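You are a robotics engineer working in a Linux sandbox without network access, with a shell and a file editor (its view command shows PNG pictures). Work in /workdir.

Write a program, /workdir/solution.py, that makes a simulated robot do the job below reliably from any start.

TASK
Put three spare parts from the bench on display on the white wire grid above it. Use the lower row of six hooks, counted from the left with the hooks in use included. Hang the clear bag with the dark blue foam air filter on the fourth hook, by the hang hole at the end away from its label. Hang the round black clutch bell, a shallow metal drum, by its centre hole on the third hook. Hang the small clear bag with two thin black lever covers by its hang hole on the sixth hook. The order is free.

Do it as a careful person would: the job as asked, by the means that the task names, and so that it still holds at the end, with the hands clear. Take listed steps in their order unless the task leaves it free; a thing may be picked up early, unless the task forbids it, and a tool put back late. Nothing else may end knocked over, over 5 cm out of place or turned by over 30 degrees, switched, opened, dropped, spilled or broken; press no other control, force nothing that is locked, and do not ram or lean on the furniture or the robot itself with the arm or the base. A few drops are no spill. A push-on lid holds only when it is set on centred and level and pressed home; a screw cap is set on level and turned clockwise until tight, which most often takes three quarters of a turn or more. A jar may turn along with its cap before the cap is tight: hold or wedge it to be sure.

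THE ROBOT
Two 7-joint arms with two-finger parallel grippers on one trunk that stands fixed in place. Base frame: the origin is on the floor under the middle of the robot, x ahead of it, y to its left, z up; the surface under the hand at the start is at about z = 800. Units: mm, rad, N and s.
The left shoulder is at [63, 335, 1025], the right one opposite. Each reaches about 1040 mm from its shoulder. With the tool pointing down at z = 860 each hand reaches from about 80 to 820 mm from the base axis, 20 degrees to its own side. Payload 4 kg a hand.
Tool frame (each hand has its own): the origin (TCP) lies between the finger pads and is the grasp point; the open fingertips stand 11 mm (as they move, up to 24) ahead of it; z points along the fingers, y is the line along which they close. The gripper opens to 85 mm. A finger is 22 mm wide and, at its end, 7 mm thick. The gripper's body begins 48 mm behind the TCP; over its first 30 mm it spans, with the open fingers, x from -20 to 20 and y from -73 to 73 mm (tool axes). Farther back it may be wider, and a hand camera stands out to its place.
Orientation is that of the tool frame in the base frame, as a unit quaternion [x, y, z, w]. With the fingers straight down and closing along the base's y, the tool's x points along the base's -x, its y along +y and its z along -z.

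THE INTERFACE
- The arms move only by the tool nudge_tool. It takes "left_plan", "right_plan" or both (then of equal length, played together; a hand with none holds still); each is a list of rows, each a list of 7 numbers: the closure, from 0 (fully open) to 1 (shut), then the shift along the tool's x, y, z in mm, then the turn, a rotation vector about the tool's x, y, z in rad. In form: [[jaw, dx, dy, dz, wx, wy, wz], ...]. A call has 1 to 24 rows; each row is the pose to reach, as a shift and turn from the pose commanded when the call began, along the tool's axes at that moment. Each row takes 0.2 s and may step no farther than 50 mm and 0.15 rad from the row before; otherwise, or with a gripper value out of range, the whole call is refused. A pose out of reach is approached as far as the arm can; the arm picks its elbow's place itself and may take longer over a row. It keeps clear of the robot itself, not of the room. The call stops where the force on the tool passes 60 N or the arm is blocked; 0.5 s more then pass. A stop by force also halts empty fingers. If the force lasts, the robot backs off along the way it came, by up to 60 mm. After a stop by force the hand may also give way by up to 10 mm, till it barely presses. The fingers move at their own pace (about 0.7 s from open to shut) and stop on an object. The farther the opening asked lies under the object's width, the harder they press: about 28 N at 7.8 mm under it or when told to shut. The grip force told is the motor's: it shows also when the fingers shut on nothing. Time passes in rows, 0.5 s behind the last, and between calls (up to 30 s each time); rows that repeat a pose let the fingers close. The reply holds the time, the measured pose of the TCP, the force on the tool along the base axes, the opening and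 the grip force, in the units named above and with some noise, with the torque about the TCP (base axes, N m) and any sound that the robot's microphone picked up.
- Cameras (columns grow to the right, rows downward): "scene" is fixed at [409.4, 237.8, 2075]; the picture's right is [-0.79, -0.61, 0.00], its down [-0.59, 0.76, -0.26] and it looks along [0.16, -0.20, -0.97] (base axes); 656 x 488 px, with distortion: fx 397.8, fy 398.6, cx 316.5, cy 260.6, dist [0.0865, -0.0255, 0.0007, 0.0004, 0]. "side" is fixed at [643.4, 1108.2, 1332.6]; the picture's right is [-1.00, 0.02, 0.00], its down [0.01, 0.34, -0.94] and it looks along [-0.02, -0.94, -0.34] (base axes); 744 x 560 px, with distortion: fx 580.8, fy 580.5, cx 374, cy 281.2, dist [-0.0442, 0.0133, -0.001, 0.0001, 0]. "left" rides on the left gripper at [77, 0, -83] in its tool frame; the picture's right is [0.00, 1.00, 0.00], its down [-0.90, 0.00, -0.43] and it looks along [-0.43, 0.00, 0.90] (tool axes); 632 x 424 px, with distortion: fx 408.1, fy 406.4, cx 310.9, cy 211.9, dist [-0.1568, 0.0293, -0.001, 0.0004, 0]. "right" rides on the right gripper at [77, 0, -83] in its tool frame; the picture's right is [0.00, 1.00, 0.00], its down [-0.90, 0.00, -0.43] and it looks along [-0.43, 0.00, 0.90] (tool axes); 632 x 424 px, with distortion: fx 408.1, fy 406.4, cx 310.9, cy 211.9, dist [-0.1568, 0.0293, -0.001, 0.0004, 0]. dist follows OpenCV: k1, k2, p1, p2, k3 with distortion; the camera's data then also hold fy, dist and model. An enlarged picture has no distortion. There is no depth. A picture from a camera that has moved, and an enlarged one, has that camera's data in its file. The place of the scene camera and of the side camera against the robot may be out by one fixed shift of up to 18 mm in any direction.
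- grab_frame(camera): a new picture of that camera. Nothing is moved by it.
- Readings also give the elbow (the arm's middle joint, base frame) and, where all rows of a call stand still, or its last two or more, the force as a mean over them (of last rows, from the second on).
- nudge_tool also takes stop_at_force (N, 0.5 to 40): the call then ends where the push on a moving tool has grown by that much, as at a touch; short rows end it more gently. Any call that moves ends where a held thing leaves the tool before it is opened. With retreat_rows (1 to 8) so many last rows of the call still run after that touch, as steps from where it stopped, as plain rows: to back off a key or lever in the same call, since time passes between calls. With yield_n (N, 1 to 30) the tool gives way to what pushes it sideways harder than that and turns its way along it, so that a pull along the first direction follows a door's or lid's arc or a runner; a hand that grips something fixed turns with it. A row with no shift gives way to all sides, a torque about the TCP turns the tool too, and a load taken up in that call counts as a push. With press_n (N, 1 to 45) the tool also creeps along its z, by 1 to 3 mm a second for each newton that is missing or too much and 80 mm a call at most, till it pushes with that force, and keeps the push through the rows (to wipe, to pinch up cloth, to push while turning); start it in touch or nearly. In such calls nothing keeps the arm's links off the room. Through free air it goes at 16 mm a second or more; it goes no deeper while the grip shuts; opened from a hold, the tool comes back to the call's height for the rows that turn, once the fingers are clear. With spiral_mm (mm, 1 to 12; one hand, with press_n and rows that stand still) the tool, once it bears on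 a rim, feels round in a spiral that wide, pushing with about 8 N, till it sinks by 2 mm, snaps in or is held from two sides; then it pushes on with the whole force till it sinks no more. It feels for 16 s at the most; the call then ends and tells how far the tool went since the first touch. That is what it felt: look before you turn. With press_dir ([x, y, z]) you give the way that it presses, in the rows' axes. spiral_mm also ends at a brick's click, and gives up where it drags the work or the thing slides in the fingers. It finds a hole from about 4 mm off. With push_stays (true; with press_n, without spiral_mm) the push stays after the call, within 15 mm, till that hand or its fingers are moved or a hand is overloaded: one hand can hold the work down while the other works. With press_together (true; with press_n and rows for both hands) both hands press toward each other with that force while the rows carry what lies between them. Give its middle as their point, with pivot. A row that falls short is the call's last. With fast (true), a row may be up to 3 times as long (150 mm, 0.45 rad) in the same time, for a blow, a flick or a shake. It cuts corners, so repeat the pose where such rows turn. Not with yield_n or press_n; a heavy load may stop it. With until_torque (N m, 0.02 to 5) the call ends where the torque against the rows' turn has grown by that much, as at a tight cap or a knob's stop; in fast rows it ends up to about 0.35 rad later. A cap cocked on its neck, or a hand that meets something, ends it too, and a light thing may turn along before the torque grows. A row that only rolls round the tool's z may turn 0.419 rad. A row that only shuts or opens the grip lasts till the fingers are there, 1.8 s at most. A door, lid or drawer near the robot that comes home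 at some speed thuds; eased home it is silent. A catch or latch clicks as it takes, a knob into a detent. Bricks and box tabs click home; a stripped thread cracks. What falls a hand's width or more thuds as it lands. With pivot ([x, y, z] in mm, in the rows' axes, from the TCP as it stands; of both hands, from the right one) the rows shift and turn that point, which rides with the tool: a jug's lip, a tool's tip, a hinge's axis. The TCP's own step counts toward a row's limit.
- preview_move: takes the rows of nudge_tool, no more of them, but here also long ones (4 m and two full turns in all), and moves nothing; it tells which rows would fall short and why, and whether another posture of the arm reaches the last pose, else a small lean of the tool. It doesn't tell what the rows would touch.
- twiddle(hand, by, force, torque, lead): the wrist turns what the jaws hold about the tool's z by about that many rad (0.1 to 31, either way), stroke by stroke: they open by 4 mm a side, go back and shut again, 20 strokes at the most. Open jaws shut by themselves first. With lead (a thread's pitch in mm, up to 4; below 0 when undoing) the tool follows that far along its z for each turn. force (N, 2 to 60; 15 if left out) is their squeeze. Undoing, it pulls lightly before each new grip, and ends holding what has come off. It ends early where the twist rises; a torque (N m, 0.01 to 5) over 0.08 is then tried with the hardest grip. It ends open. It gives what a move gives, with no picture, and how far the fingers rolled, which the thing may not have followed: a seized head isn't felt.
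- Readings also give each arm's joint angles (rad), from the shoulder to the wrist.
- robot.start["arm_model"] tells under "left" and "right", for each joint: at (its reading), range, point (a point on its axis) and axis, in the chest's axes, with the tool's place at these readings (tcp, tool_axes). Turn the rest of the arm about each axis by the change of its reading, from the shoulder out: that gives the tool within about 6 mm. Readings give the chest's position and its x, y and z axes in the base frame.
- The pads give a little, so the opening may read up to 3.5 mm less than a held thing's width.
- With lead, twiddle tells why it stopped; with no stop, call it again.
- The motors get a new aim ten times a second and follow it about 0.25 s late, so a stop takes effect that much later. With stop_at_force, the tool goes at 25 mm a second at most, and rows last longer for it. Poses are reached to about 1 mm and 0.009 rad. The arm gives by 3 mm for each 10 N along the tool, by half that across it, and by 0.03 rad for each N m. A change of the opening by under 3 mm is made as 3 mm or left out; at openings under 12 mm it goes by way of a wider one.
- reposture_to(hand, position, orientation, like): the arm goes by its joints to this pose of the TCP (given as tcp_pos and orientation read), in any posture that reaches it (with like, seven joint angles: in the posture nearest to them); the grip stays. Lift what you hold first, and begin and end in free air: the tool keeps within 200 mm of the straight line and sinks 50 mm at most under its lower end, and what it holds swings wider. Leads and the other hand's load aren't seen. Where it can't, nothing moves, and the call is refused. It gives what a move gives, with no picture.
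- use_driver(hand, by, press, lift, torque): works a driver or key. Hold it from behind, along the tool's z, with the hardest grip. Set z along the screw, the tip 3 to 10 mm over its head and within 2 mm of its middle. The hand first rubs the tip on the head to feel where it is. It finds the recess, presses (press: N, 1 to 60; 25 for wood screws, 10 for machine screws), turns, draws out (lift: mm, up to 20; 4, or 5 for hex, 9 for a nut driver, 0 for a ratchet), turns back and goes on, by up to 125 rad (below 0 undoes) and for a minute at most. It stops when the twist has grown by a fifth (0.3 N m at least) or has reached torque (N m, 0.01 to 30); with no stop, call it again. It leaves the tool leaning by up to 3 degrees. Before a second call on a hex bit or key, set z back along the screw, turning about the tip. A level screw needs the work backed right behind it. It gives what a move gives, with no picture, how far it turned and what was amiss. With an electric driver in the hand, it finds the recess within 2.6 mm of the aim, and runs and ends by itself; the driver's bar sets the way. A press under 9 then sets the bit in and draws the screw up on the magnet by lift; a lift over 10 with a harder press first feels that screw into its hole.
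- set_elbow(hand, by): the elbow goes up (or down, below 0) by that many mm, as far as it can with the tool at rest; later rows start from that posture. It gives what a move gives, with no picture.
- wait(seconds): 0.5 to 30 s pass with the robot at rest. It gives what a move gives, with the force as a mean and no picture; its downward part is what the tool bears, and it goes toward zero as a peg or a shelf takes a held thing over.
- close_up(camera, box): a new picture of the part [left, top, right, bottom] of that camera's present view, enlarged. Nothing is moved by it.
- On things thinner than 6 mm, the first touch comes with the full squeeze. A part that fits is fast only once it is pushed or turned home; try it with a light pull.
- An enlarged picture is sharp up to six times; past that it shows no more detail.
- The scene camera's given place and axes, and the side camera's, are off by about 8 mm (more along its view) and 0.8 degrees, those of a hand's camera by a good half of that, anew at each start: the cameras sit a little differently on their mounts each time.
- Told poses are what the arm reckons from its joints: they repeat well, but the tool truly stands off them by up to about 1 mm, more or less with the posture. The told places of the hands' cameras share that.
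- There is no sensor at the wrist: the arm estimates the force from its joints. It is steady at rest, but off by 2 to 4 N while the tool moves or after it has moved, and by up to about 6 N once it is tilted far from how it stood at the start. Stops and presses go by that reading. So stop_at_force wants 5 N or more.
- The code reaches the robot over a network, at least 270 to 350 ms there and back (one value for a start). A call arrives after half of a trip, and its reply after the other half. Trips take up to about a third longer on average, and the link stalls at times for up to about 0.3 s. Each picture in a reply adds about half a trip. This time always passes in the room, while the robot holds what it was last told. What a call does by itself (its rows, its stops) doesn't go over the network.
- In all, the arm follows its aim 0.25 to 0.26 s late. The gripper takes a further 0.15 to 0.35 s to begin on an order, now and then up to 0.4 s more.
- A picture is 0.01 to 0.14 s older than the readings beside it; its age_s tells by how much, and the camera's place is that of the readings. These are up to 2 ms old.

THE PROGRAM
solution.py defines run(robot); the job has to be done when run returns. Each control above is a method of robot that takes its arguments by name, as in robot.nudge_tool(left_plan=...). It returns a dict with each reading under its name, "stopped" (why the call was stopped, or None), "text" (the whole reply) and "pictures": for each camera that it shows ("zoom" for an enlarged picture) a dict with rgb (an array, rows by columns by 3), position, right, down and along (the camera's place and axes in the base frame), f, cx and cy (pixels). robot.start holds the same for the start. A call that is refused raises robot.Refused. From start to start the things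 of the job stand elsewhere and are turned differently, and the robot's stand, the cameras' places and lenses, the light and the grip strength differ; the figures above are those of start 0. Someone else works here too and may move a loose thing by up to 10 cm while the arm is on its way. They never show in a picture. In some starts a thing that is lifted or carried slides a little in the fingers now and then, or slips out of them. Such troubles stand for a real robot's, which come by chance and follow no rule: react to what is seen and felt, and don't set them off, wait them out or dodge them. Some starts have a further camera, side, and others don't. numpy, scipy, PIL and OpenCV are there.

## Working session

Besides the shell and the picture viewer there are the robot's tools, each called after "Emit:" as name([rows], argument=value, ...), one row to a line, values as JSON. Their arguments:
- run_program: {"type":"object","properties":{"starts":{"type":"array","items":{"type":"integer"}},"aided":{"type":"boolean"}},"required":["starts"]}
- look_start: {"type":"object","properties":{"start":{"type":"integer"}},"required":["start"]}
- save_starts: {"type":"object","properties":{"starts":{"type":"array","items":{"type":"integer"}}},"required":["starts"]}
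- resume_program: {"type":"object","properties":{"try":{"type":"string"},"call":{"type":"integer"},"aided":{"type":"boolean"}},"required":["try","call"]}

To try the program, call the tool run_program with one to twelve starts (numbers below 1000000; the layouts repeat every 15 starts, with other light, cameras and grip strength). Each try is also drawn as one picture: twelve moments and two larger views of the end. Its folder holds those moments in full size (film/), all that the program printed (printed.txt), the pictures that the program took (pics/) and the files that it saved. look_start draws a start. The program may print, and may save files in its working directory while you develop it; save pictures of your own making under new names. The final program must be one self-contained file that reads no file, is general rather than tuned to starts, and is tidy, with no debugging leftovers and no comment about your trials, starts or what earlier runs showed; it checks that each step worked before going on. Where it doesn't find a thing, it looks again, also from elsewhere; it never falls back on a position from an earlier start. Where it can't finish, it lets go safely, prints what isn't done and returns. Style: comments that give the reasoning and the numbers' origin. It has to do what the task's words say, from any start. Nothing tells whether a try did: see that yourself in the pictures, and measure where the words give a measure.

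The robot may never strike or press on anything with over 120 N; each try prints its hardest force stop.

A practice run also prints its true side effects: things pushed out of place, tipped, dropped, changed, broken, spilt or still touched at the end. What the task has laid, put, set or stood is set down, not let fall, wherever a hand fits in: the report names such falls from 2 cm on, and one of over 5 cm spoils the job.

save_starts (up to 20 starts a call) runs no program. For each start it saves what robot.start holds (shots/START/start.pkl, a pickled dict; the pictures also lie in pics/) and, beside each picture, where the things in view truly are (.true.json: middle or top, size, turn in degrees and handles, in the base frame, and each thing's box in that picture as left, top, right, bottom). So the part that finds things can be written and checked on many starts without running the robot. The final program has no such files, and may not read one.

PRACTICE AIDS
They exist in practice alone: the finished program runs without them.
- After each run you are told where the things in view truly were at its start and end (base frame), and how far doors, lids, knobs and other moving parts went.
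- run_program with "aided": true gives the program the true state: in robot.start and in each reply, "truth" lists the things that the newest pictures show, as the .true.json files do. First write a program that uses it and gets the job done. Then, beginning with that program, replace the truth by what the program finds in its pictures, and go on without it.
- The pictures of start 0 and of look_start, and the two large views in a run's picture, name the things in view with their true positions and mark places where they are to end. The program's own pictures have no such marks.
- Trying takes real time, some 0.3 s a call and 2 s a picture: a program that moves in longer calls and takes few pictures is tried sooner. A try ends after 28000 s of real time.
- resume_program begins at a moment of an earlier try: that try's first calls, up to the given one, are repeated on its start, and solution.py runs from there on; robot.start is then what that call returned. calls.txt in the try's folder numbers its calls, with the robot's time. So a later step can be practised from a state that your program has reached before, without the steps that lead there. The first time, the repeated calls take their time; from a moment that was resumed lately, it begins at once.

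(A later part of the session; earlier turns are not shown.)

View /tmp/m_scene.png

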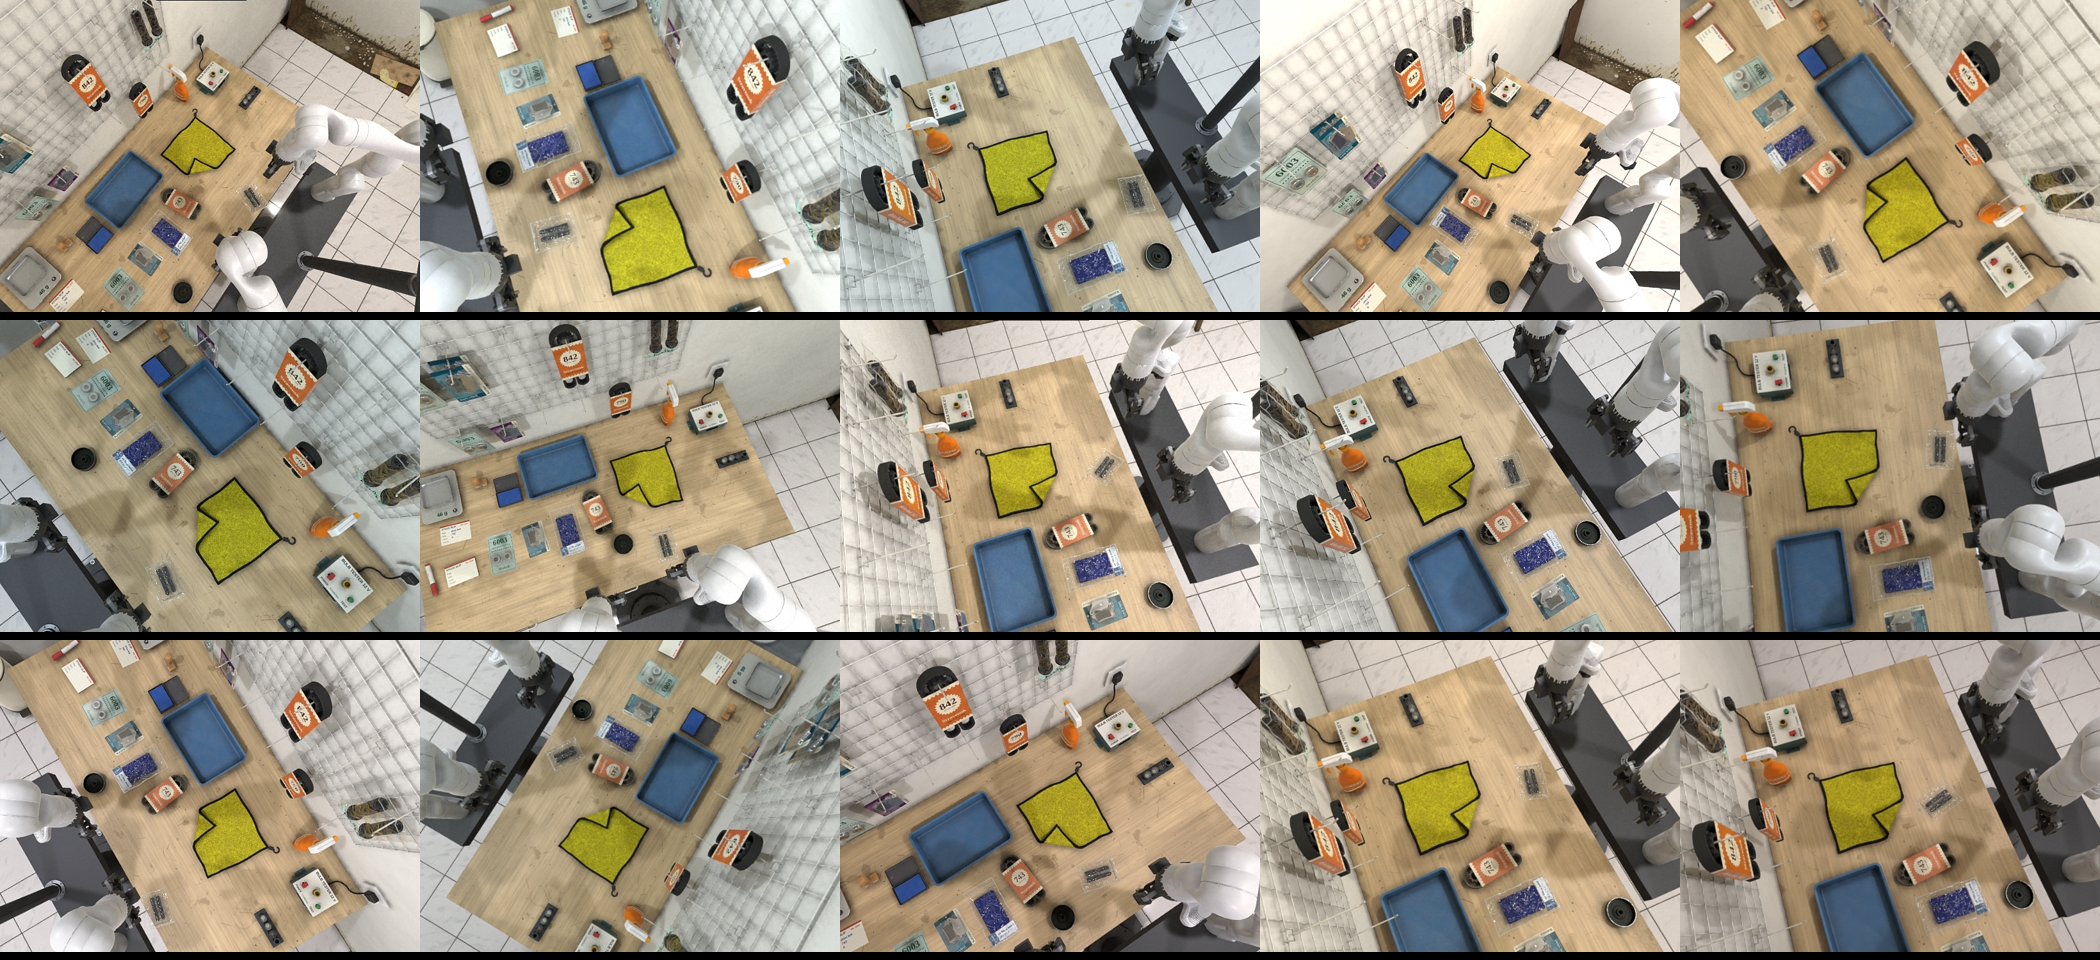

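View /tmp/m_left.png

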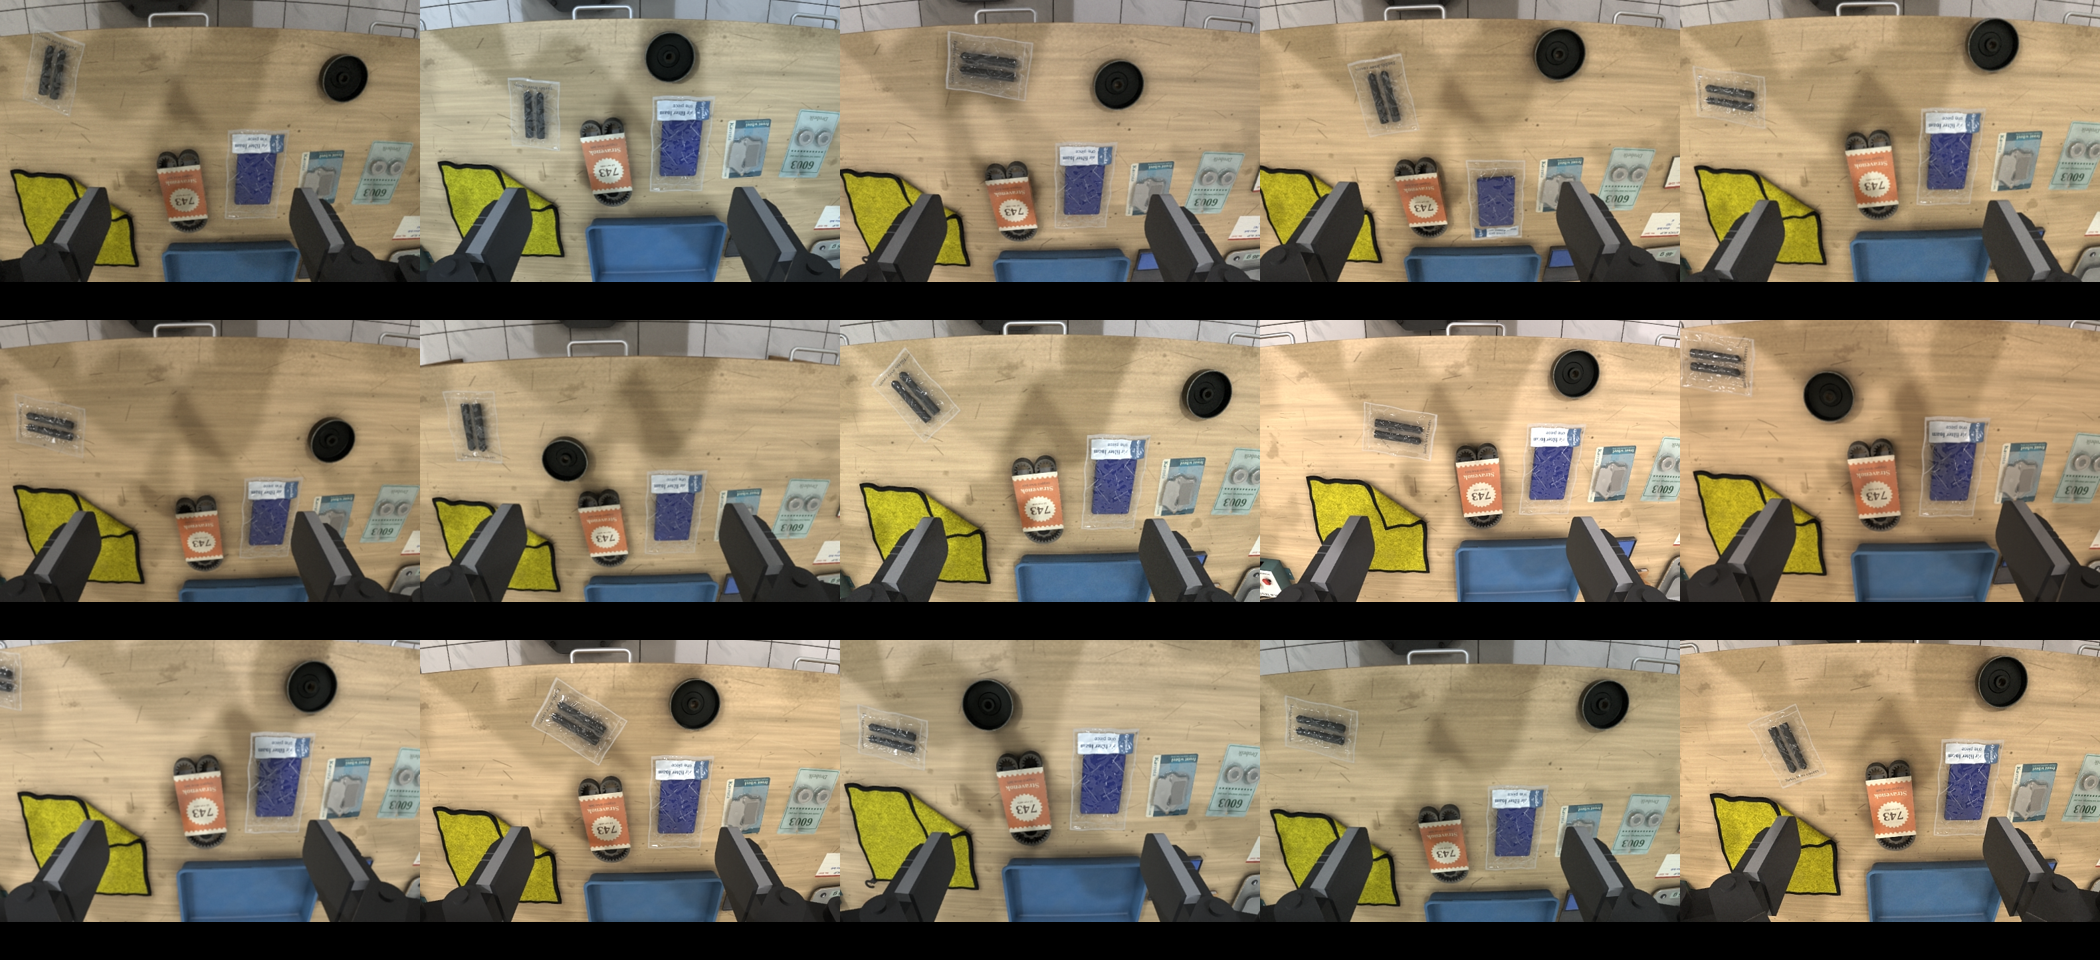

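```bash
mkdir -p /workdir/dev; cd /workdir; cat > dev/lib0.py <<'EOF'
import numpy as np, cv2, pickle, math
from scipy.spatial.transform import Rotation as Rot

def down(yaw):
    """fingers down, tool x along heading yaw"""
    x=np.array([math.cos(yaw),math.sin(yaw),0.]); z=np.array([0,0,-1.])
    return np.column_stack([x,np.cross(z,x),z])
def frame(z,x):
    z=np.array(z,float); z/=np.linalg.norm(z); x=np.array(x,float); x=x-z*(x@z); x/=np.linalg.norm(x)
    return np.column_stack([x,np.cross(z,x),z])
class Bot:
    def __init__(s,robot):
        s.r=robot; s.last=robot.start; s.jaw={h:1-robot.start[h+'_width']/85 if robot.start[h+'_width']<84 else 0. for h in('left','right')}; s.n=0
    def pose(s,h):
        return np.array(s.last[h+'_tcp_pos'],float),Rot.from_quat(s.last[h+'_orientation']).as_matrix()
    def upd(s,r):
        if 'left_tcp_pos' in r and 'right_tcp_pos' in r: s.last=r
        else: s.last={**s.last,**r}
        return r
    def rows(s,h,p,R,step=45,turn=.13):
        p0,R0=s.pose(h); d=R0.T@(np.array(p)-p0); w=Rot.from_matrix(R0.T@R).as_rotvec()
        n=max(1,math.ceil(np.linalg.norm(d)/step),math.ceil(np.linalg.norm(w)/turn))
        return [[s.jaw[h],*map(float,d*k/n),*map(float,w*k/n)] for k in range(1,n+1)]
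    def move(s,h,p,R=None,step=45,turn=.13,**kw):
        if R is None: R=s.pose(h)[1]
        while True:
            rows=s.rows(h,p,R,step,turn)
            r=s.upd(s.r.nudge_tool(**{h+'_plan':rows[:24]},**kw))
            if len(rows)<=24 or r['stopped']: break
        p1,R1=s.pose(h)
        print(h,'->',np.round(p),'err',np.round(p1-p,1),round(np.linalg.norm(Rot.from_matrix(R1.T@R).as_rotvec()),3),r['stopped'],'F',r.get(h+'_ft_force'),'w',r.get(h+'_width'),'q',r.get(h+'_joint angles'))
        return r
    def grip(s,h,j):
        s.jaw[h]=j
        r=s.upd(s.r.nudge_tool(**{h+'_plan':[[j,0,0,0,0,0,0]]*2}))
        print('grip',j,r[h+'_width'],r[h+'_grip_force'])
        return r
    def keep(s,r,name):
        s.n+=1
        pickle.dump({k:v for k,v in r.items()},open(f'x{s.n:02d}_{name}.pkl','wb'))
    def pic(s,cam,name):
        r=s.r.grab_frame(camera=cam); s.keep(r,name); return r
    def zoom(s,cam,box,name):
        r=s.r.close_up(camera=cam,box=box); s.keep(r,name); return r
def truth(r,name):
    t=r['truth']
    if isinstance(t,dict): t=t['things']
    return [x for x in t if x['name'].startswith(name)][0]
EOF
cat dev/lib0.py > solution.py; cat >> solution.py <<'EOF'
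def run(robot):
    b=Bot(robot)
    print(robot.start['truth'])
    f=truth(robot.start,'air'); c=truth(robot.start,'clutch'); l=truth(robot.start,'lever')
    def over(h,p,dist):
        # camera centred on p at distance dist, tool down
        R=down(math.pi)
        cam=np.array([77,0,-83.]); al=np.array([-.43,0,.9])
        return np.array(p)-R@(cam+al*dist),R
    r=b.move('left',*over('left',f['centre'],260)); print(r['text']); print(r.keys(), r['pictures'].keys())
    r=b.pic('left','filter'); print(r['text']); print(r.keys())
    r=b.zoom('left',[200,250,420,400],'filterzoom'); print(r['text'], {k:(v if k!='rgb' else v.shape) for k,v in r['pictures']['zoom'].items()})
    b.move('left',*over('left',c['centre'],200))
    b.pic('left','bell')
    b.zoom('left',[200,110,420,310],'bellzoom')
    b.move('right',*over('right',l['centre'],200))
    b.pic('right','lever')
    b.zoom('right',[160,50,480,390],'leverzoom')
    b.move('left',[450,300,1150],down(math.pi))
    R=frame([1,0,0],[0,0,-1])
    b.move('left',[650,250,1200],R)
    b.pic('left','wall')
    b.move('left',[820,160,1170],R)
    b.pic('left','wall')
    b.zoom('left',[100,100,320,260],'hookzoom')
    b.pic('side','side')
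EOF
```

```text
(no output)
```

Emit:
run_program(starts=[0], aided=true)

```text
start 0: the program ran to its end; ended at 21 s after 16 calls; force stops 0; side effects: none; picture: runs/003_start0/film.png
truly, at the start (base frame, mm): air filter pack middle [546.0, 310.0, 808.0], turned -90.0 degrees; fourth lower bench hook top [980.0, 75.0, 1130.0], turned -90.0 degrees; clutch bell middle [331.0, 458.0, 812.0], turned 50.0 degrees; third lower bench hook top [980.0, 225.0, 1130.0], turned -90.0 degrees; lever cover pack middle [322.0, -79.0, 808.0], turned -111.0 degrees; sixth lower bench hook top [980.0, -225.0, 1130.0], turned -90.0 degrees
truly, at the end (base frame, mm): air filter pack middle [546.0, 310.0, 808.0], turned -90.0 degrees; fourth lower bench hook top [980.0, 75.0, 1130.0], turned -90.0 degrees; clutch bell middle [331.0, 458.0, 812.0], turned 50.0 degrees; third lower bench hook top [980.0, 225.0, 1130.0], turned -90.0 degrees; lever cover pack middle [322.0, -79.0, 808.0], turned -111.0 degrees; sixth lower bench hook top [980.0, -225.0, 1130.0], turned -90.0 degrees; 842 drive belt pack middle [980.0, 75.0, 1341.0], turned -90.0 degrees; rear brake pad pack middle [970.0, 377.0, 1063.0], turned -87.0 degrees; 790 drive belt pack middle [975.0, -75.0, 1048.0], turned -90.0 degrees; front brake pad pack middle [970.0, 377.0, 1363.0], turned -88.0 degrees; front brake pad pack middle [1000.0, 377.0, 1363.0], turned -92.0 degrees; plugs drawer middle [443.0, 150.0, 679.0], slid to 0.0 (shut 0.0, open 330.0); sundries drawer middle [443.0, -332.0, 679.0], slid to 0.0 (shut 0.0, open 330.0); 743 drive belt pack middle [587.0, 161.0, 811.0], turned -83.0 degrees; stock tray middle [840.0, 270.0, 822.0], turned -179.0 degrees;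 microfibre cloth middle [690.0, -111.0, 805.0], its own corners [[679.0, -66.0, 808.0], [535.0, -234.0, 811.0], [822.0, -256.0, 804.0], [830.0, 30.0, 804.0]], 91% lying open
truly, parts that move: plugs drawer slides from 0 (shut) to 330 (open) mm: 0 at the start, 0 to 0 on the way, 0 at the end; brakes drawer slides from 0 (shut) to 330 (open) mm: 0 at the start, 0 to 0 on the way, 0 at the end; sundries drawer slides from 0 (shut) to 330 (open) mm: 0 at the start, 0 to 0 on the way, 0 at the end
]}, {'name': 'sixth lower bench hook', 'top': [980.0, -225.0, 1130.0], 'size': [6.0, 100.0], 'yaw': -90.0}]
left -> [511. 310. 959.] err [0.3 0.7 0.1] 0.006 None F [-1.0, 1.1, 0.7] w 85.0 q [-0.026, 0.424, -0.094, 1.611, 0.042, 1.112, 3.065]
t: 2.4
left_tcp_pos: [511.5, 310.7, 959.1]
left_orientation: [0.002, 1.0, 0.0, -0.002]
left_ft_force: [-1.0, 1.1, 0.7]
left_moment: [-0.32, -0.28, 0.03]
left_width: 85.0
left_grip_force: 0.1
left_joint angles: [-0.026, 0.424, -0.094, 1.611, 0.042, 1.112, 3.065]
left_elbow: [232.8, 340.0, 1408.0]
right_tcp_pos: [353.3, -132.0, 1199.5]
right_orientation: [0.001, 1.0, -0.001, 0.001]
right_ft_force: [0.0, 0.0, -0.5]
right_moment: [0.04, 0.09, -0.04]
right_width: 85.0
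right_grip_force: 0.1
right_joint angles: [0.585, 0.11, -0.009, 1.248, 0.002, 1.782, 2.548]
right_elbow: [102.0, -309.1, 1442.8]
left joints allow a turn about the tool's z of: [1.047, -6.283]
chest position: [0.3, -0.1, 1024.7]
chest axes: [[1.0, 0.0, 0.0], [0.0, 1.0, 0.0], [0.0, 0.0, 1.0]]
dict_keys(['stopped', 'text', 't', 'left_tcp_pos', 'left_orientation', 'left_ft_force', 'left_moment', 'left_width', 'left_grip_force', 'left_joint angles', 'left_elbow', 'right_tcp_pos', 'right_orientation', 'right_ft_force', 'right_moment', 'right_width', 'right_grip_force', 'right_joint angles', 'right_elbow', "left joints allow a turn about the tool's z of", 'chest position', 'chest axes', 'truth', 'pictures']) dict_keys([])
taken
dict_keys(['stopped', 'text', 'taken', 'truth', 'pictures'])
2.63 times; it has an f, cx and cy of its own {'position': array([ 434.3,  310.8, 1042.2]), 'right': array([2.6e-03, 1.0e+00, 2.0e-04]), 'down': array([ 0.9038, -0.0024,  0.4279]), 'along': array([ 4.279e-01, -9.000e-04, -9.038e-01]), 'f': 1073.3, 'cx': 318.7, 'cy': -100.9, 'age_s': 0.016, 'rgb': (421, 632, 3)}
left -> [322. 458. 909.] err [-1.  -1.5 -0.8] 0.009 None F [0.2, 0.6, 0.3] w 85.0 q [-1.395, 0.382, -1.183, 2.175, 0.468, 0.866, 3.061]
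right -> [313. -79. 905.] err [-0.2  0.3 -0.3] 0.004 None F [0.4, -1.0, 0.0] w 85.0 q [0.71, 0.305, -0.087, 2.005, 0.038, 0.834, 2.321]
left -> [ 450  300 1150] err [-0.9  0.1  0.8] 0.005 None F [-0.6, 1.9, 0.1] w 85.0 q [-0.749, 0.452, -1.363, 1.29, 0.445, 1.735, 2.628]
left -> [ 650  250 1200] err [ 0.7  1.  -0.4] 0.0 None F [2.0, -1.1, -0.1] w 85.0 q [-2.346, -0.262, -2.423, 2.203, 3.016, 0.817, -0.084]
left -> [ 820  160 1170] err [ 0.2 -0.1  0.4] 0.0 None F [3.4, -1.5, -0.1] w 85.0 q [-2.423, -0.688, -2.489, 1.641, 2.831, 0.599, -0.141]
```

```bash
cd /workdir; ls runs/003_start0 runs/003_start0/pics; cat runs/003_start0/calls.txt
```

```text
runs/003_start0:
calls.txt
film
film.png
pics
printed.txt
solution.py
x01_filter.pkl
x02_filterzoom.pkl
x03_bell.pkl
x04_bellzoom.pkl
x05_lever.pkl
x06_leverzoom.pkl
x07_wall.pkl
x08_wall.pkl
x09_hookzoom.pkl
x10_side.pkl

runs/003_start0/pics:
000_left.json
000_left.png
000_right.json
000_right.png
000_scene.json
000_scene.png
000_side.json
000_side.png
002_left.json
002_left.png
003_zoom.json
003_zoom.png
006_left.json
006_left.png
007_zoom.json
007_zoom.png
009_right.json
009_right.png
010_zoom.json
010_zoom.png
015_left.json
015_left.png
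017_left.json
017_left.png
018_zoom.json
018_zoom.png
019_side.json
019_side.png
1 2.4 s nudge_tool
2 2.6 s grab_frame
3 3.1 s close_up
4 5.5 s nudge_tool
5 5.8 s grab_frame
6 6.2 s close_up
7 8.6 s nudge_tool
8 8.9 s grab_frame
9 9.4 s close_up
10 12.0 s nudge_tool
11 17.3 s nudge_tool
12 17.6 s grab_frame
13 19.7 s nudge_tool
14 20.0 s grab_frame
15 20.5 s close_up
16 20.9 s grab_frame
```

View /workdir/runs/003_start0/film.png

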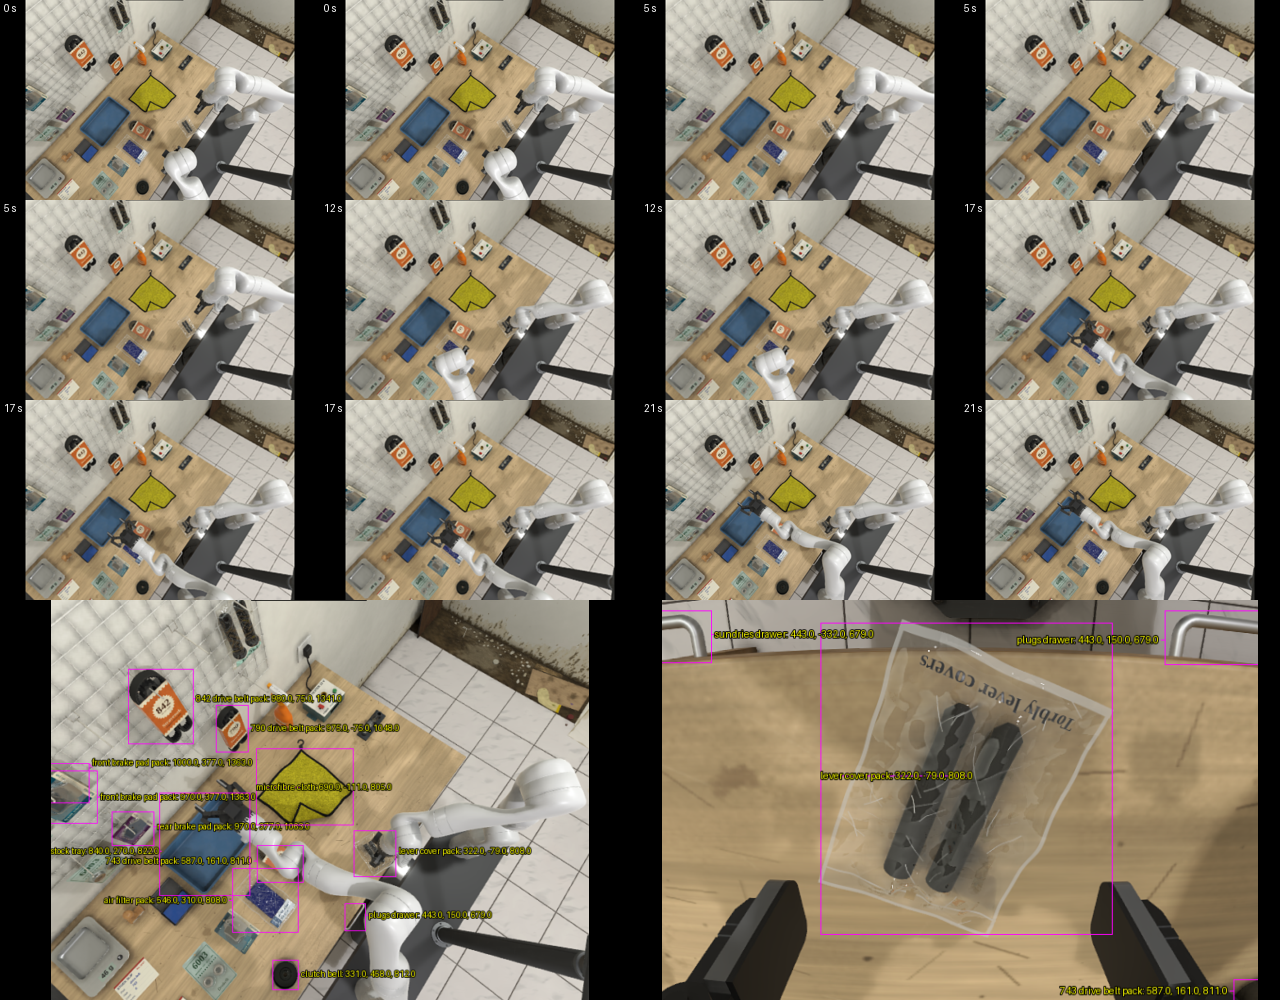

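View /workdir/runs/003_start0/pics/002_left.png

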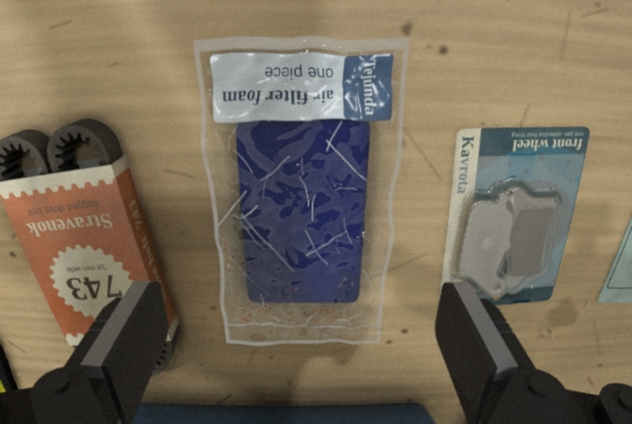

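View /workdir/runs/003_start0/pics/003_zoom.png

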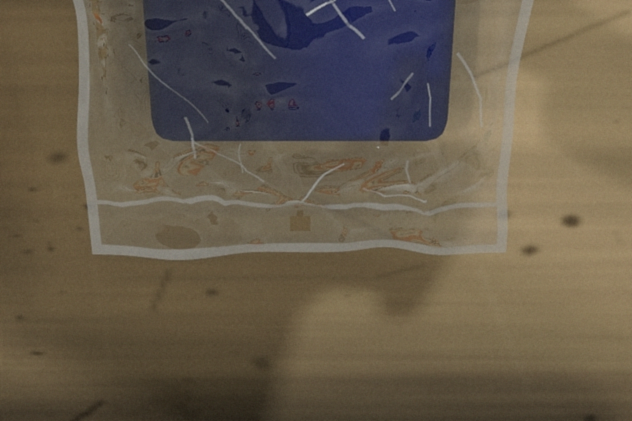

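View /workdir/runs/003_start0/pics/007_zoom.png

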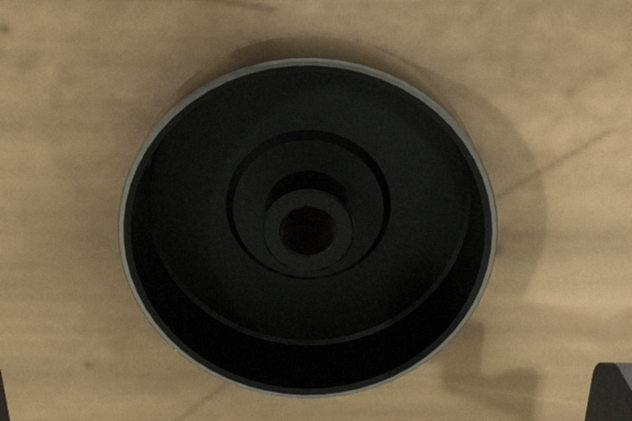

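View /workdir/runs/003_start0/pics/010_zoom.png

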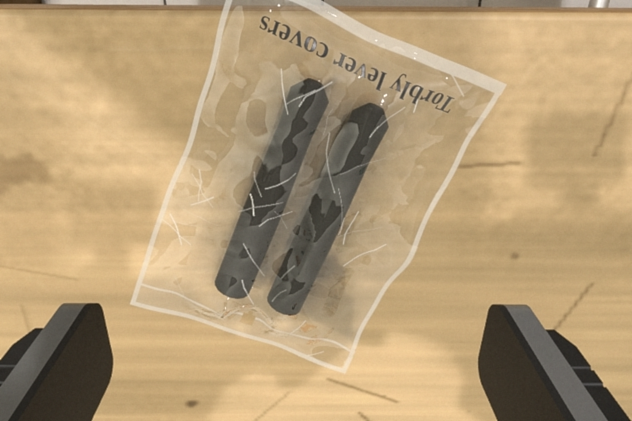

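View /workdir/runs/003_start0/pics/015_left.png

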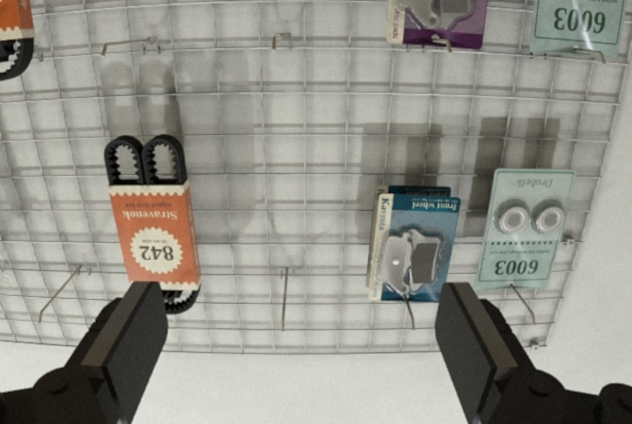

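View /workdir/runs/003_start0/pics/017_left.png

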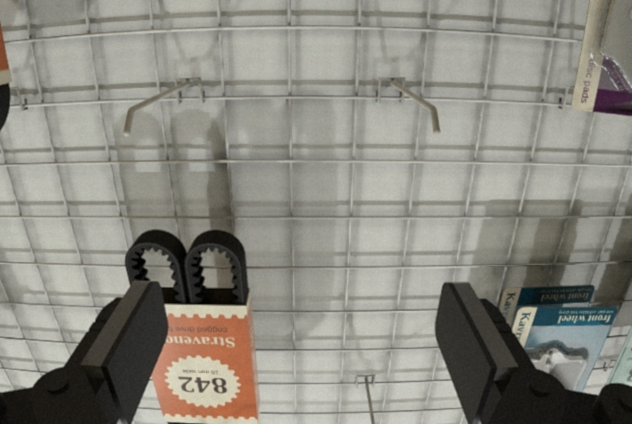

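```bash
cd /workdir; cat > dev/vis.py <<'EOF'
import numpy as np, cv2, pickle, json, glob
from PIL import Image
def load(path):
    d=json.load(open(path.replace('.png','.json')))
    for k in('position','right','down','along','dist'):
        if k in d: d[k]=np.array(d[k],float)
    d['rgb']=np.array(Image.open(path).convert('RGB')); return d
def proj(p,P):
    P=np.asarray(P,float)-p['position']
    z=P@p['along']; x=P@p['right']/z; y=P@p['down']/z
    if 'dist' in p:
        k1,k2,p1,p2,k3=p['dist']; r=x*x+y*y; g=1+k1*r+k2*r*r+k3*r**3
        x,y=x*g+2*p1*x*y+p2*(r+2*x*x),y*g+p1*(r+2*y*y)+2*p2*x*y
    return np.stack([p['cx']+p['f']*x,p['cy']+p.get('fy',p['f'])*y],-1)
def ray(p,uv):
    K=np.array([[p['f'],0,p['cx']],[0,p.get('fy',p['f']),p['cy']],[0,0,1]])
    n=cv2.undistortPointsIter(np.array(uv,float).reshape(-1,1,2),K,np.array(p.get('dist',np.zeros(5))),None,None,(3,30,1e-9)).reshape(-1,2)
    d=n[:,:1]*p['right']+n[:,1:]*p['down']+p['along']
    return (d/np.linalg.norm(d,axis=1,keepdims=True)).reshape(np.shape(uv)[:-1]+(3,))
def rect(p,c,u,v,w,h,s):
    gx,gy=np.meshgrid((np.arange(w*s)+.5)/s-w/2,(np.arange(h*s)+.5)/s-h/2)
    uv=proj(p,np.array(c)+gx[...,None]*np.array(u)+gy[...,None]*np.array(v)).astype(np.float32)
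    return cv2.remap(p['rgb'],uv[...,0],uv[...,1],cv2.INTER_CUBIC)
def save(a,path): Image.fromarray(a).save(path)
def montage(ims,cols,path,scale=1):
    ims=[np.array(Image.open(i).convert('RGB')) if isinstance(i,str) else i for i in ims]
    ims=[np.dstack([i]*3) if i.ndim==2 else i for i in ims]
    if scale!=1: ims=[cv2.resize(i,None,fx=scale,fy=scale,interpolation=cv2.INTER_AREA if scale<1 else cv2.INTER_CUBIC) for i in ims]
    h=max(i.shape[0] for i in ims); w=max(i.shape[1] for i in ims); rows=-(-len(ims)//cols)
    W=np.zeros((rows*h,cols*w,3),np.uint8)
    for k,i in enumerate(ims): W[k//cols*h:k//cols*h+i.shape[0],k%cols*w:k%cols*w+i.shape[1]]=i
    save(W,path)
def stretch(a,lo=1,hi=99):
    a=a.astype(float); l,h=np.percentile(a,[lo,hi],axis=(0,1)); return np.clip((a-l)/(h-l+1e-6)*255,0,255).astype(np.uint8)
EOF
cd dev; python3 -c "
from vis import *
R='../runs/003_start0/pics/'
a=rect(load(R+'002_left.png'),[546,310,808],[0,-1,0],[-1,0,0],140,240,4)
y=np.radians(-111); u=np.array([np.cos(y),np.sin(y),0]); v=np.array([np.sin(y),-np.cos(y),0])
b=rect(load(R+'010_zoom.png'),[322,-79,808],u,v,140,240,4)
c=rect(load(R+'007_zoom.png'),[331,458,824],[0,-1,0],[-1,0,0],140,240,4)
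c=(255*(c/255.)**.5).astype(np.uint8)
montage([a,b,c],3,'/tmp/a.png')
"
```

```text
(no output)
```

View /tmp/a.png

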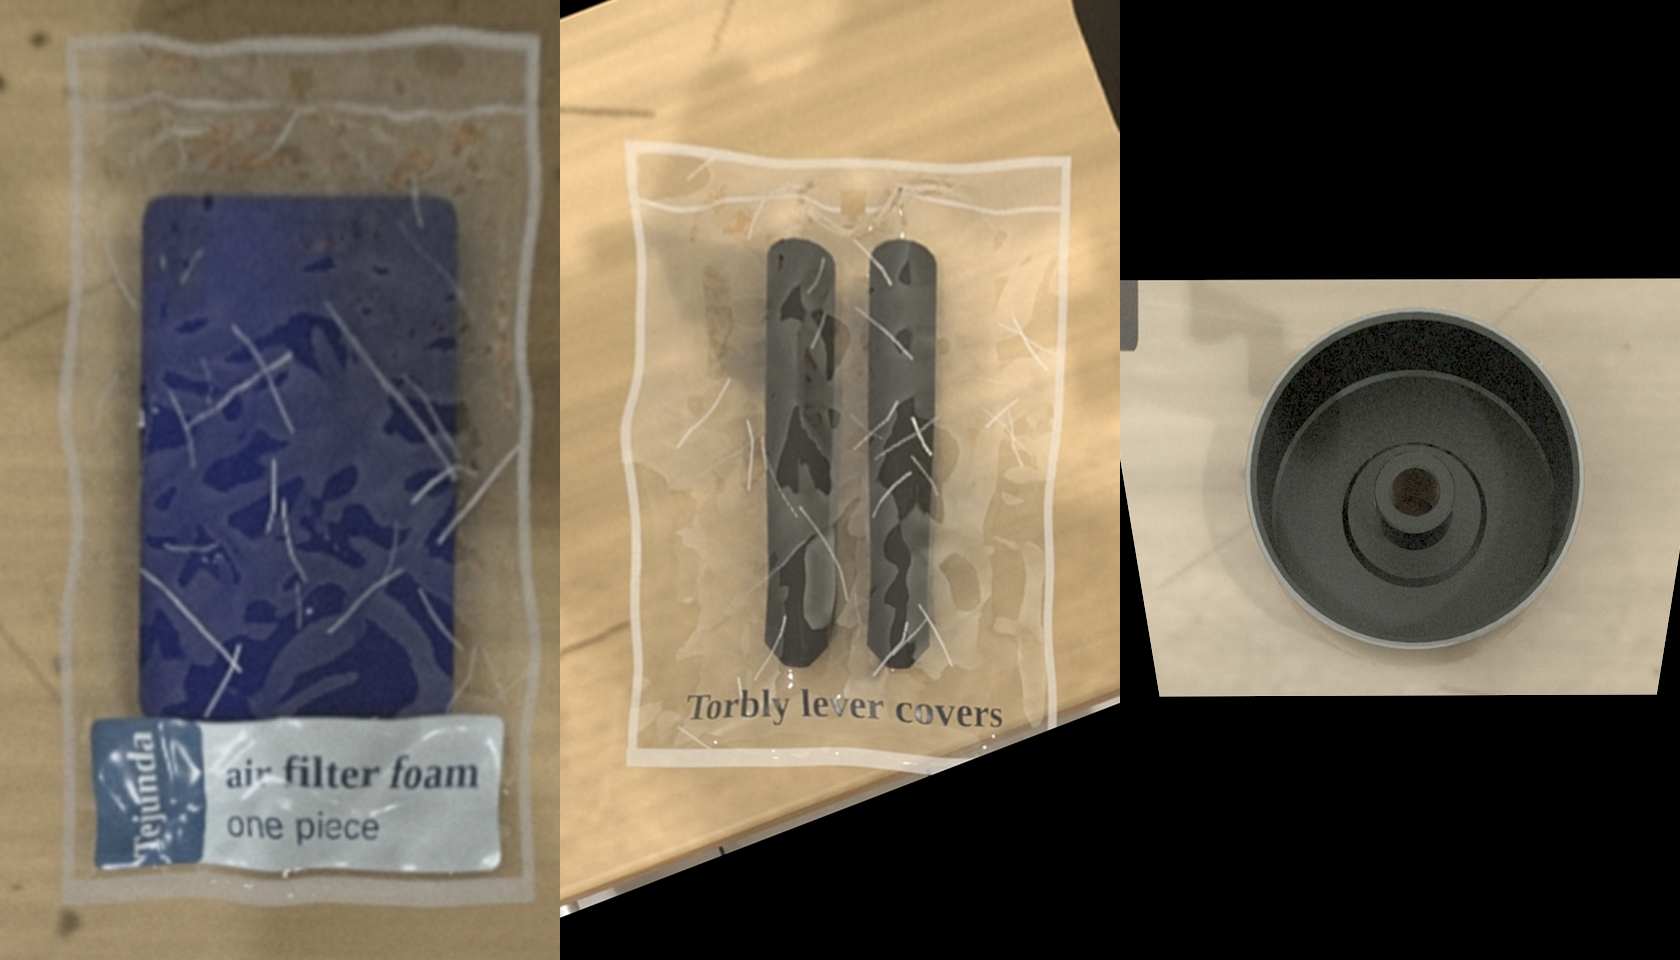

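```bash
cd /workdir; cat dev/lib0.py > solution.py; cat >> solution.py <<'EOF'
def run(robot):
    b=Bot(robot)
    f=truth(robot.start,'air'); c=truth(robot.start,'clutch'); l=truth(robot.start,'lever')
    fc=np.array(f['centre'])
    R=down(math.pi)
    b.grip('left',1.0)
    def probe(dx,dy,name):
        p=np.array([fc[0]+dx,fc[1]+dy,860]); b.move('left',p,R)
        r=b.move('left',p-[0,0,50],R,step=10,stop_at_force=6)
        print('PROBE',name,r['left_tcp_pos'],r['left_ft_force'],[ (t['centre'],t['tilt']) for t in r['truth'] if t['name'].startswith('air')])
        b.move('left',p,R)
    probe(-160,0,'table')
    probe(0,0,'foam')
    probe(0,52,'flange')
    probe(98,25,'header')
    probe(-95,0,'label')
    b.move('left',[fc[0],fc[1],950],R)
    b.grip('left',0.)
    R=down(math.pi/2); b.move('left',[fc[0],fc[1],950],R)
    R=down(0); b.move('left',[fc[0]+40,fc[1],900],R)
    b.pic('left','over')
    b.move('left',[fc[0]+40,fc[1],850],R)
    r=b.move('left',[fc[0]+40,fc[1],812],R,step=10,stop_at_force=8)
    b.pic('left','down')
    b.zoom('side',[300,330,540,490],'side')
    b.grip('left',0.3)
    b.pic('left','grip')
    r=b.move('left',[fc[0]+40,fc[1],900],R,step=20)
    print(truth(r,'air'))
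    b.pic('left','up')
    b.zoom('side',[280,280,540,460],'side')
    r=b.move('left',[650,300,1100],frame([1,0,0],[0,0,1]))
    print(truth(r,'air'))
    b.pic('left','fwd')
    b.pic('side','side')
EOF
```

```text
(no output)
```

Emit:
run_program(starts=[0], aided=true)

```text
start 0: the program ran to its end; ended at 47 s after 33 calls; force stops 0; side effects: none; picture: runs/004_start0/film.png
truly, at the start (base frame, mm): air filter pack middle [546.0, 310.0, 808.0], turned -90.0 degrees; fourth lower bench hook top [980.0, 75.0, 1130.0], turned -90.0 degrees; clutch bell middle [331.0, 458.0, 812.0], turned 50.0 degrees; third lower bench hook top [980.0, 225.0, 1130.0], turned -90.0 degrees; lever cover pack middle [322.0, -79.0, 808.0], turned -111.0 degrees; sixth lower bench hook top [980.0, -225.0, 1130.0], turned -90.0 degrees
truly, at the end (base frame, mm): air filter pack middle [546.0, 308.0, 808.0], turned -90.0 degrees; fourth lower bench hook top [980.0, 75.0, 1130.0], turned -90.0 degrees; clutch bell middle [331.0, 458.0, 812.0], turned 50.0 degrees; third lower bench hook top [980.0, 225.0, 1130.0], turned -90.0 degrees; lever cover pack middle [322.0, -79.0, 808.0], turned -111.0 degrees; sixth lower bench hook top [980.0, -225.0, 1130.0], turned -90.0 degrees; 743 drive belt pack middle [587.0, 161.0, 811.0], turned -83.0 degrees; front brake pad pack middle [557.0, 456.0, 805.0], turned -87.0 degrees; plugs drawer middle [443.0, 150.0, 679.0], slid to 0.0 (shut 0.0, open 330.0); stock tray middle [840.0, 270.0, 822.0], turned -179.0 degrees; bearing pack middle [549.0, 609.0, 806.0], turned -93.0 degrees; ink pad middle [815.0, 520.0, 808.0], turned -90.0 degrees
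truly, parts that move: plugs drawer slides from 0 (shut) to 330 (open) mm: 0 at the start, 0 to 0 on the way, 0 at the end; brakes drawer slides from 0 (shut) to 330 (open) mm: 0 at the start, 0 to 0 on the way, 0 at the end
-0.251, 0.876, -0.494, 1.215, 0.408, 1.154, 2.885]
left -> [644. 335. 810.] err [-0.4  0.3 19.1] 0.008 stopped in row 4 (left hand): the force on the tool changed by as much as was asked; the commanded pose now lies on the row's line, as far along as the tool got F [1.5, 0.9, 2.9] w 0.0 q [-0.248, 0.913, -0.483, 1.246, 0.428, 1.089, 2.869]
PROBE header [643.6, 335.3, 829.1] [1.5, 0.9, 2.9] [([547.0, 308.0, 821.0], 10)]
left -> [644. 335. 860.] err [ 0.4 -0.3 -1.1] 0.011 None F [0.7, 0.5, 0.3] w 0.0 q [-0.253, 0.869, -0.496, 1.234, 0.414, 1.129, 2.868]
left -> [451. 310. 860.] err [-0.4  0.1  0.1] 0.004 None F [0.3, 0.8, -0.1] w 0.0 q [-0.361, 0.518, -0.571, 1.955, 0.394, 0.773, 2.707]
left -> [451. 310. 810.] err [ 0.1 -0.1 19.7] 0.002 stopped in row 5 (left hand): the force on the tool changed by as much as was asked; the commanded pose now lies on the row's line, as far along as the tool got F [-0.6, -0.2, 2.7] w 0.0 q [-0.33, 0.578, -0.531, 1.986, 0.449, 0.691, 2.66]
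PROBE label [451.1, 309.9, 829.7] [-0.6, -0.2, 2.7] [([544.0, 308.0, 819.0], 10)]
left -> [451. 310. 860.] err [-0.2 -0.2  0.2] 0.005 None F [-1.1, -0.1, 0.2] w 0.0 q [-0.363, 0.525, -0.579, 1.946, 0.4, 0.789, 2.702]
left -> [546. 310. 950.] err [ 0.  -0.1  0.2] 0.005 None F [-0.4, 0.7, 0.2] w 0.0 q [-0.337, 0.585, -0.614, 1.489, 0.349, 1.182, 2.81]
grip 0.0 84.6 0.1
left -> [546. 310. 950.] err [-0.3 -0.2 -0.9] 0.601 None F [-0.1, 0.4, 0.8] w 84.6 q [-0.525, 1.386, -2.046, 1.494, 1.407, 2.053, 3.06]
left -> [586. 310. 900.] err [-41.7  -1.   49.2] 2.163 None F [0.3, 0.8, 0.6] w 84.6 q [-0.525, 1.384, -2.046, 1.497, 1.405, 2.051, 3.063]
left -> [586. 310. 850.] err [-42.5  -1.6  98.1] 2.163 None F [0.7, 0.6, 0.6] w 84.6 q [-0.525, 1.386, -2.044, 1.503, 1.403, 2.049, 3.058]
left -> [586. 310. 812.] err [-42.9  -2.5 135.9] 2.156 None F [0.5, 0.1, -0.3] w 84.6 q [-0.529, 1.388, -2.047, 1.51, 1.403, 2.046, 3.061]
grip 0.3 60.1 0.1
left -> [586. 310. 900.] err [-43.8  -3.1  46.9] 2.156 None F [0.6, 0.6, -0.4] w 60.1 q [-0.529, 1.389, -2.046, 1.513, 1.403, 2.044, 3.058]
{'name': 'air filter pack', 'centre': [546.0, 308.0, 808.0], 'size': [118.0, 220.0, 17.0], 'yaw': -90.0, 'tilt': 0, 'foot_top_z': [800.0, 817.0]}
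left -> [ 650  300 1100] err [-107.9    6.8 -151.9] 2.438 None F [0.9, 0.4, -0.6] w 60.1 q [-0.522, 1.381, -2.039, 1.52, 1.408, 2.047, 3.058]
{'name': 'air filter pack', 'centre': [546.0, 308.0, 808.0], 'size': [118.0, 220.0, 17.0], 'yaw': -90.0, 'tilt': 0, 'foot_top_z': [800.0, 817.0]}
```

```bash
cd /workdir; grep PROBE runs/004_start0/printed.txt
```

```text
PROBE table [385.9, 309.9, 823.8] [-0.6, 0.9, 1.4] [([546.0, 310.0, 808.0], 0)]
PROBE foam [546.0, 309.2, 840.5] [-0.8, 0.7, 1.5] [([546.0, 310.0, 808.0], 0)]
PROBE flange [545.7, 362.7, 831.3] [-0.1, 1.1, 2.2] [([546.0, 310.0, 814.0], 9)]
PROBE header [643.6, 335.3, 829.1] [1.5, 0.9, 2.9] [([547.0, 308.0, 821.0], 10)]
PROBE label [451.1, 309.9, 829.7] [-0.6, -0.2, 2.7] [([544.0, 308.0, 819.0], 10)]
```

```bash
cd /workdir; cat dev/lib0.py > solution.py; cat >> solution.py <<'EOF'
def run(robot):
    b=Bot(robot)
    f=truth(robot.start,'air'); c=truth(robot.start,'clutch'); l=truth(robot.start,'lever')
    fc=np.array(f['centre'])
    R=down(3*math.pi/2); b.move('left',[fc[0],fc[1],1050],R)
    R=down(0); b.move('left',[fc[0]+40,fc[1],900],R)
    b.pic('left','over')
    b.move('left',[fc[0]+40,fc[1],850],R)
    r=b.move('left',[fc[0]+40,fc[1],810],R,step=10,stop_at_force=6)
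    b.pic('left','down')
    b.zoom('side',[300,330,540,490],'side')
    b.grip('left',0.3)
    b.pic('left','grip')
    r=b.move('left',[fc[0]+40,fc[1],900],R,step=20)
    print(truth(r,'air'))
    b.pic('left','up')
    b.zoom('side',[280,280,540,460],'side')
    r=b.move('left',[750,200,1150],frame([1,0,-.5],[0,0,1]))
    print(truth(r,'air'))
    b.pic('left','fwd')
    b.pic('side','side')
    # right hand looks at the sixth hook from the side
    b.move('right',[600,-300,1200],down(3*math.pi/2))
    b.move('right',[850,-330,1180],frame([.6,.7,-.3],[0,0,1]))
    b.pic('right','hook')
    r=b.last
EOF
```

```text
(no output)
```

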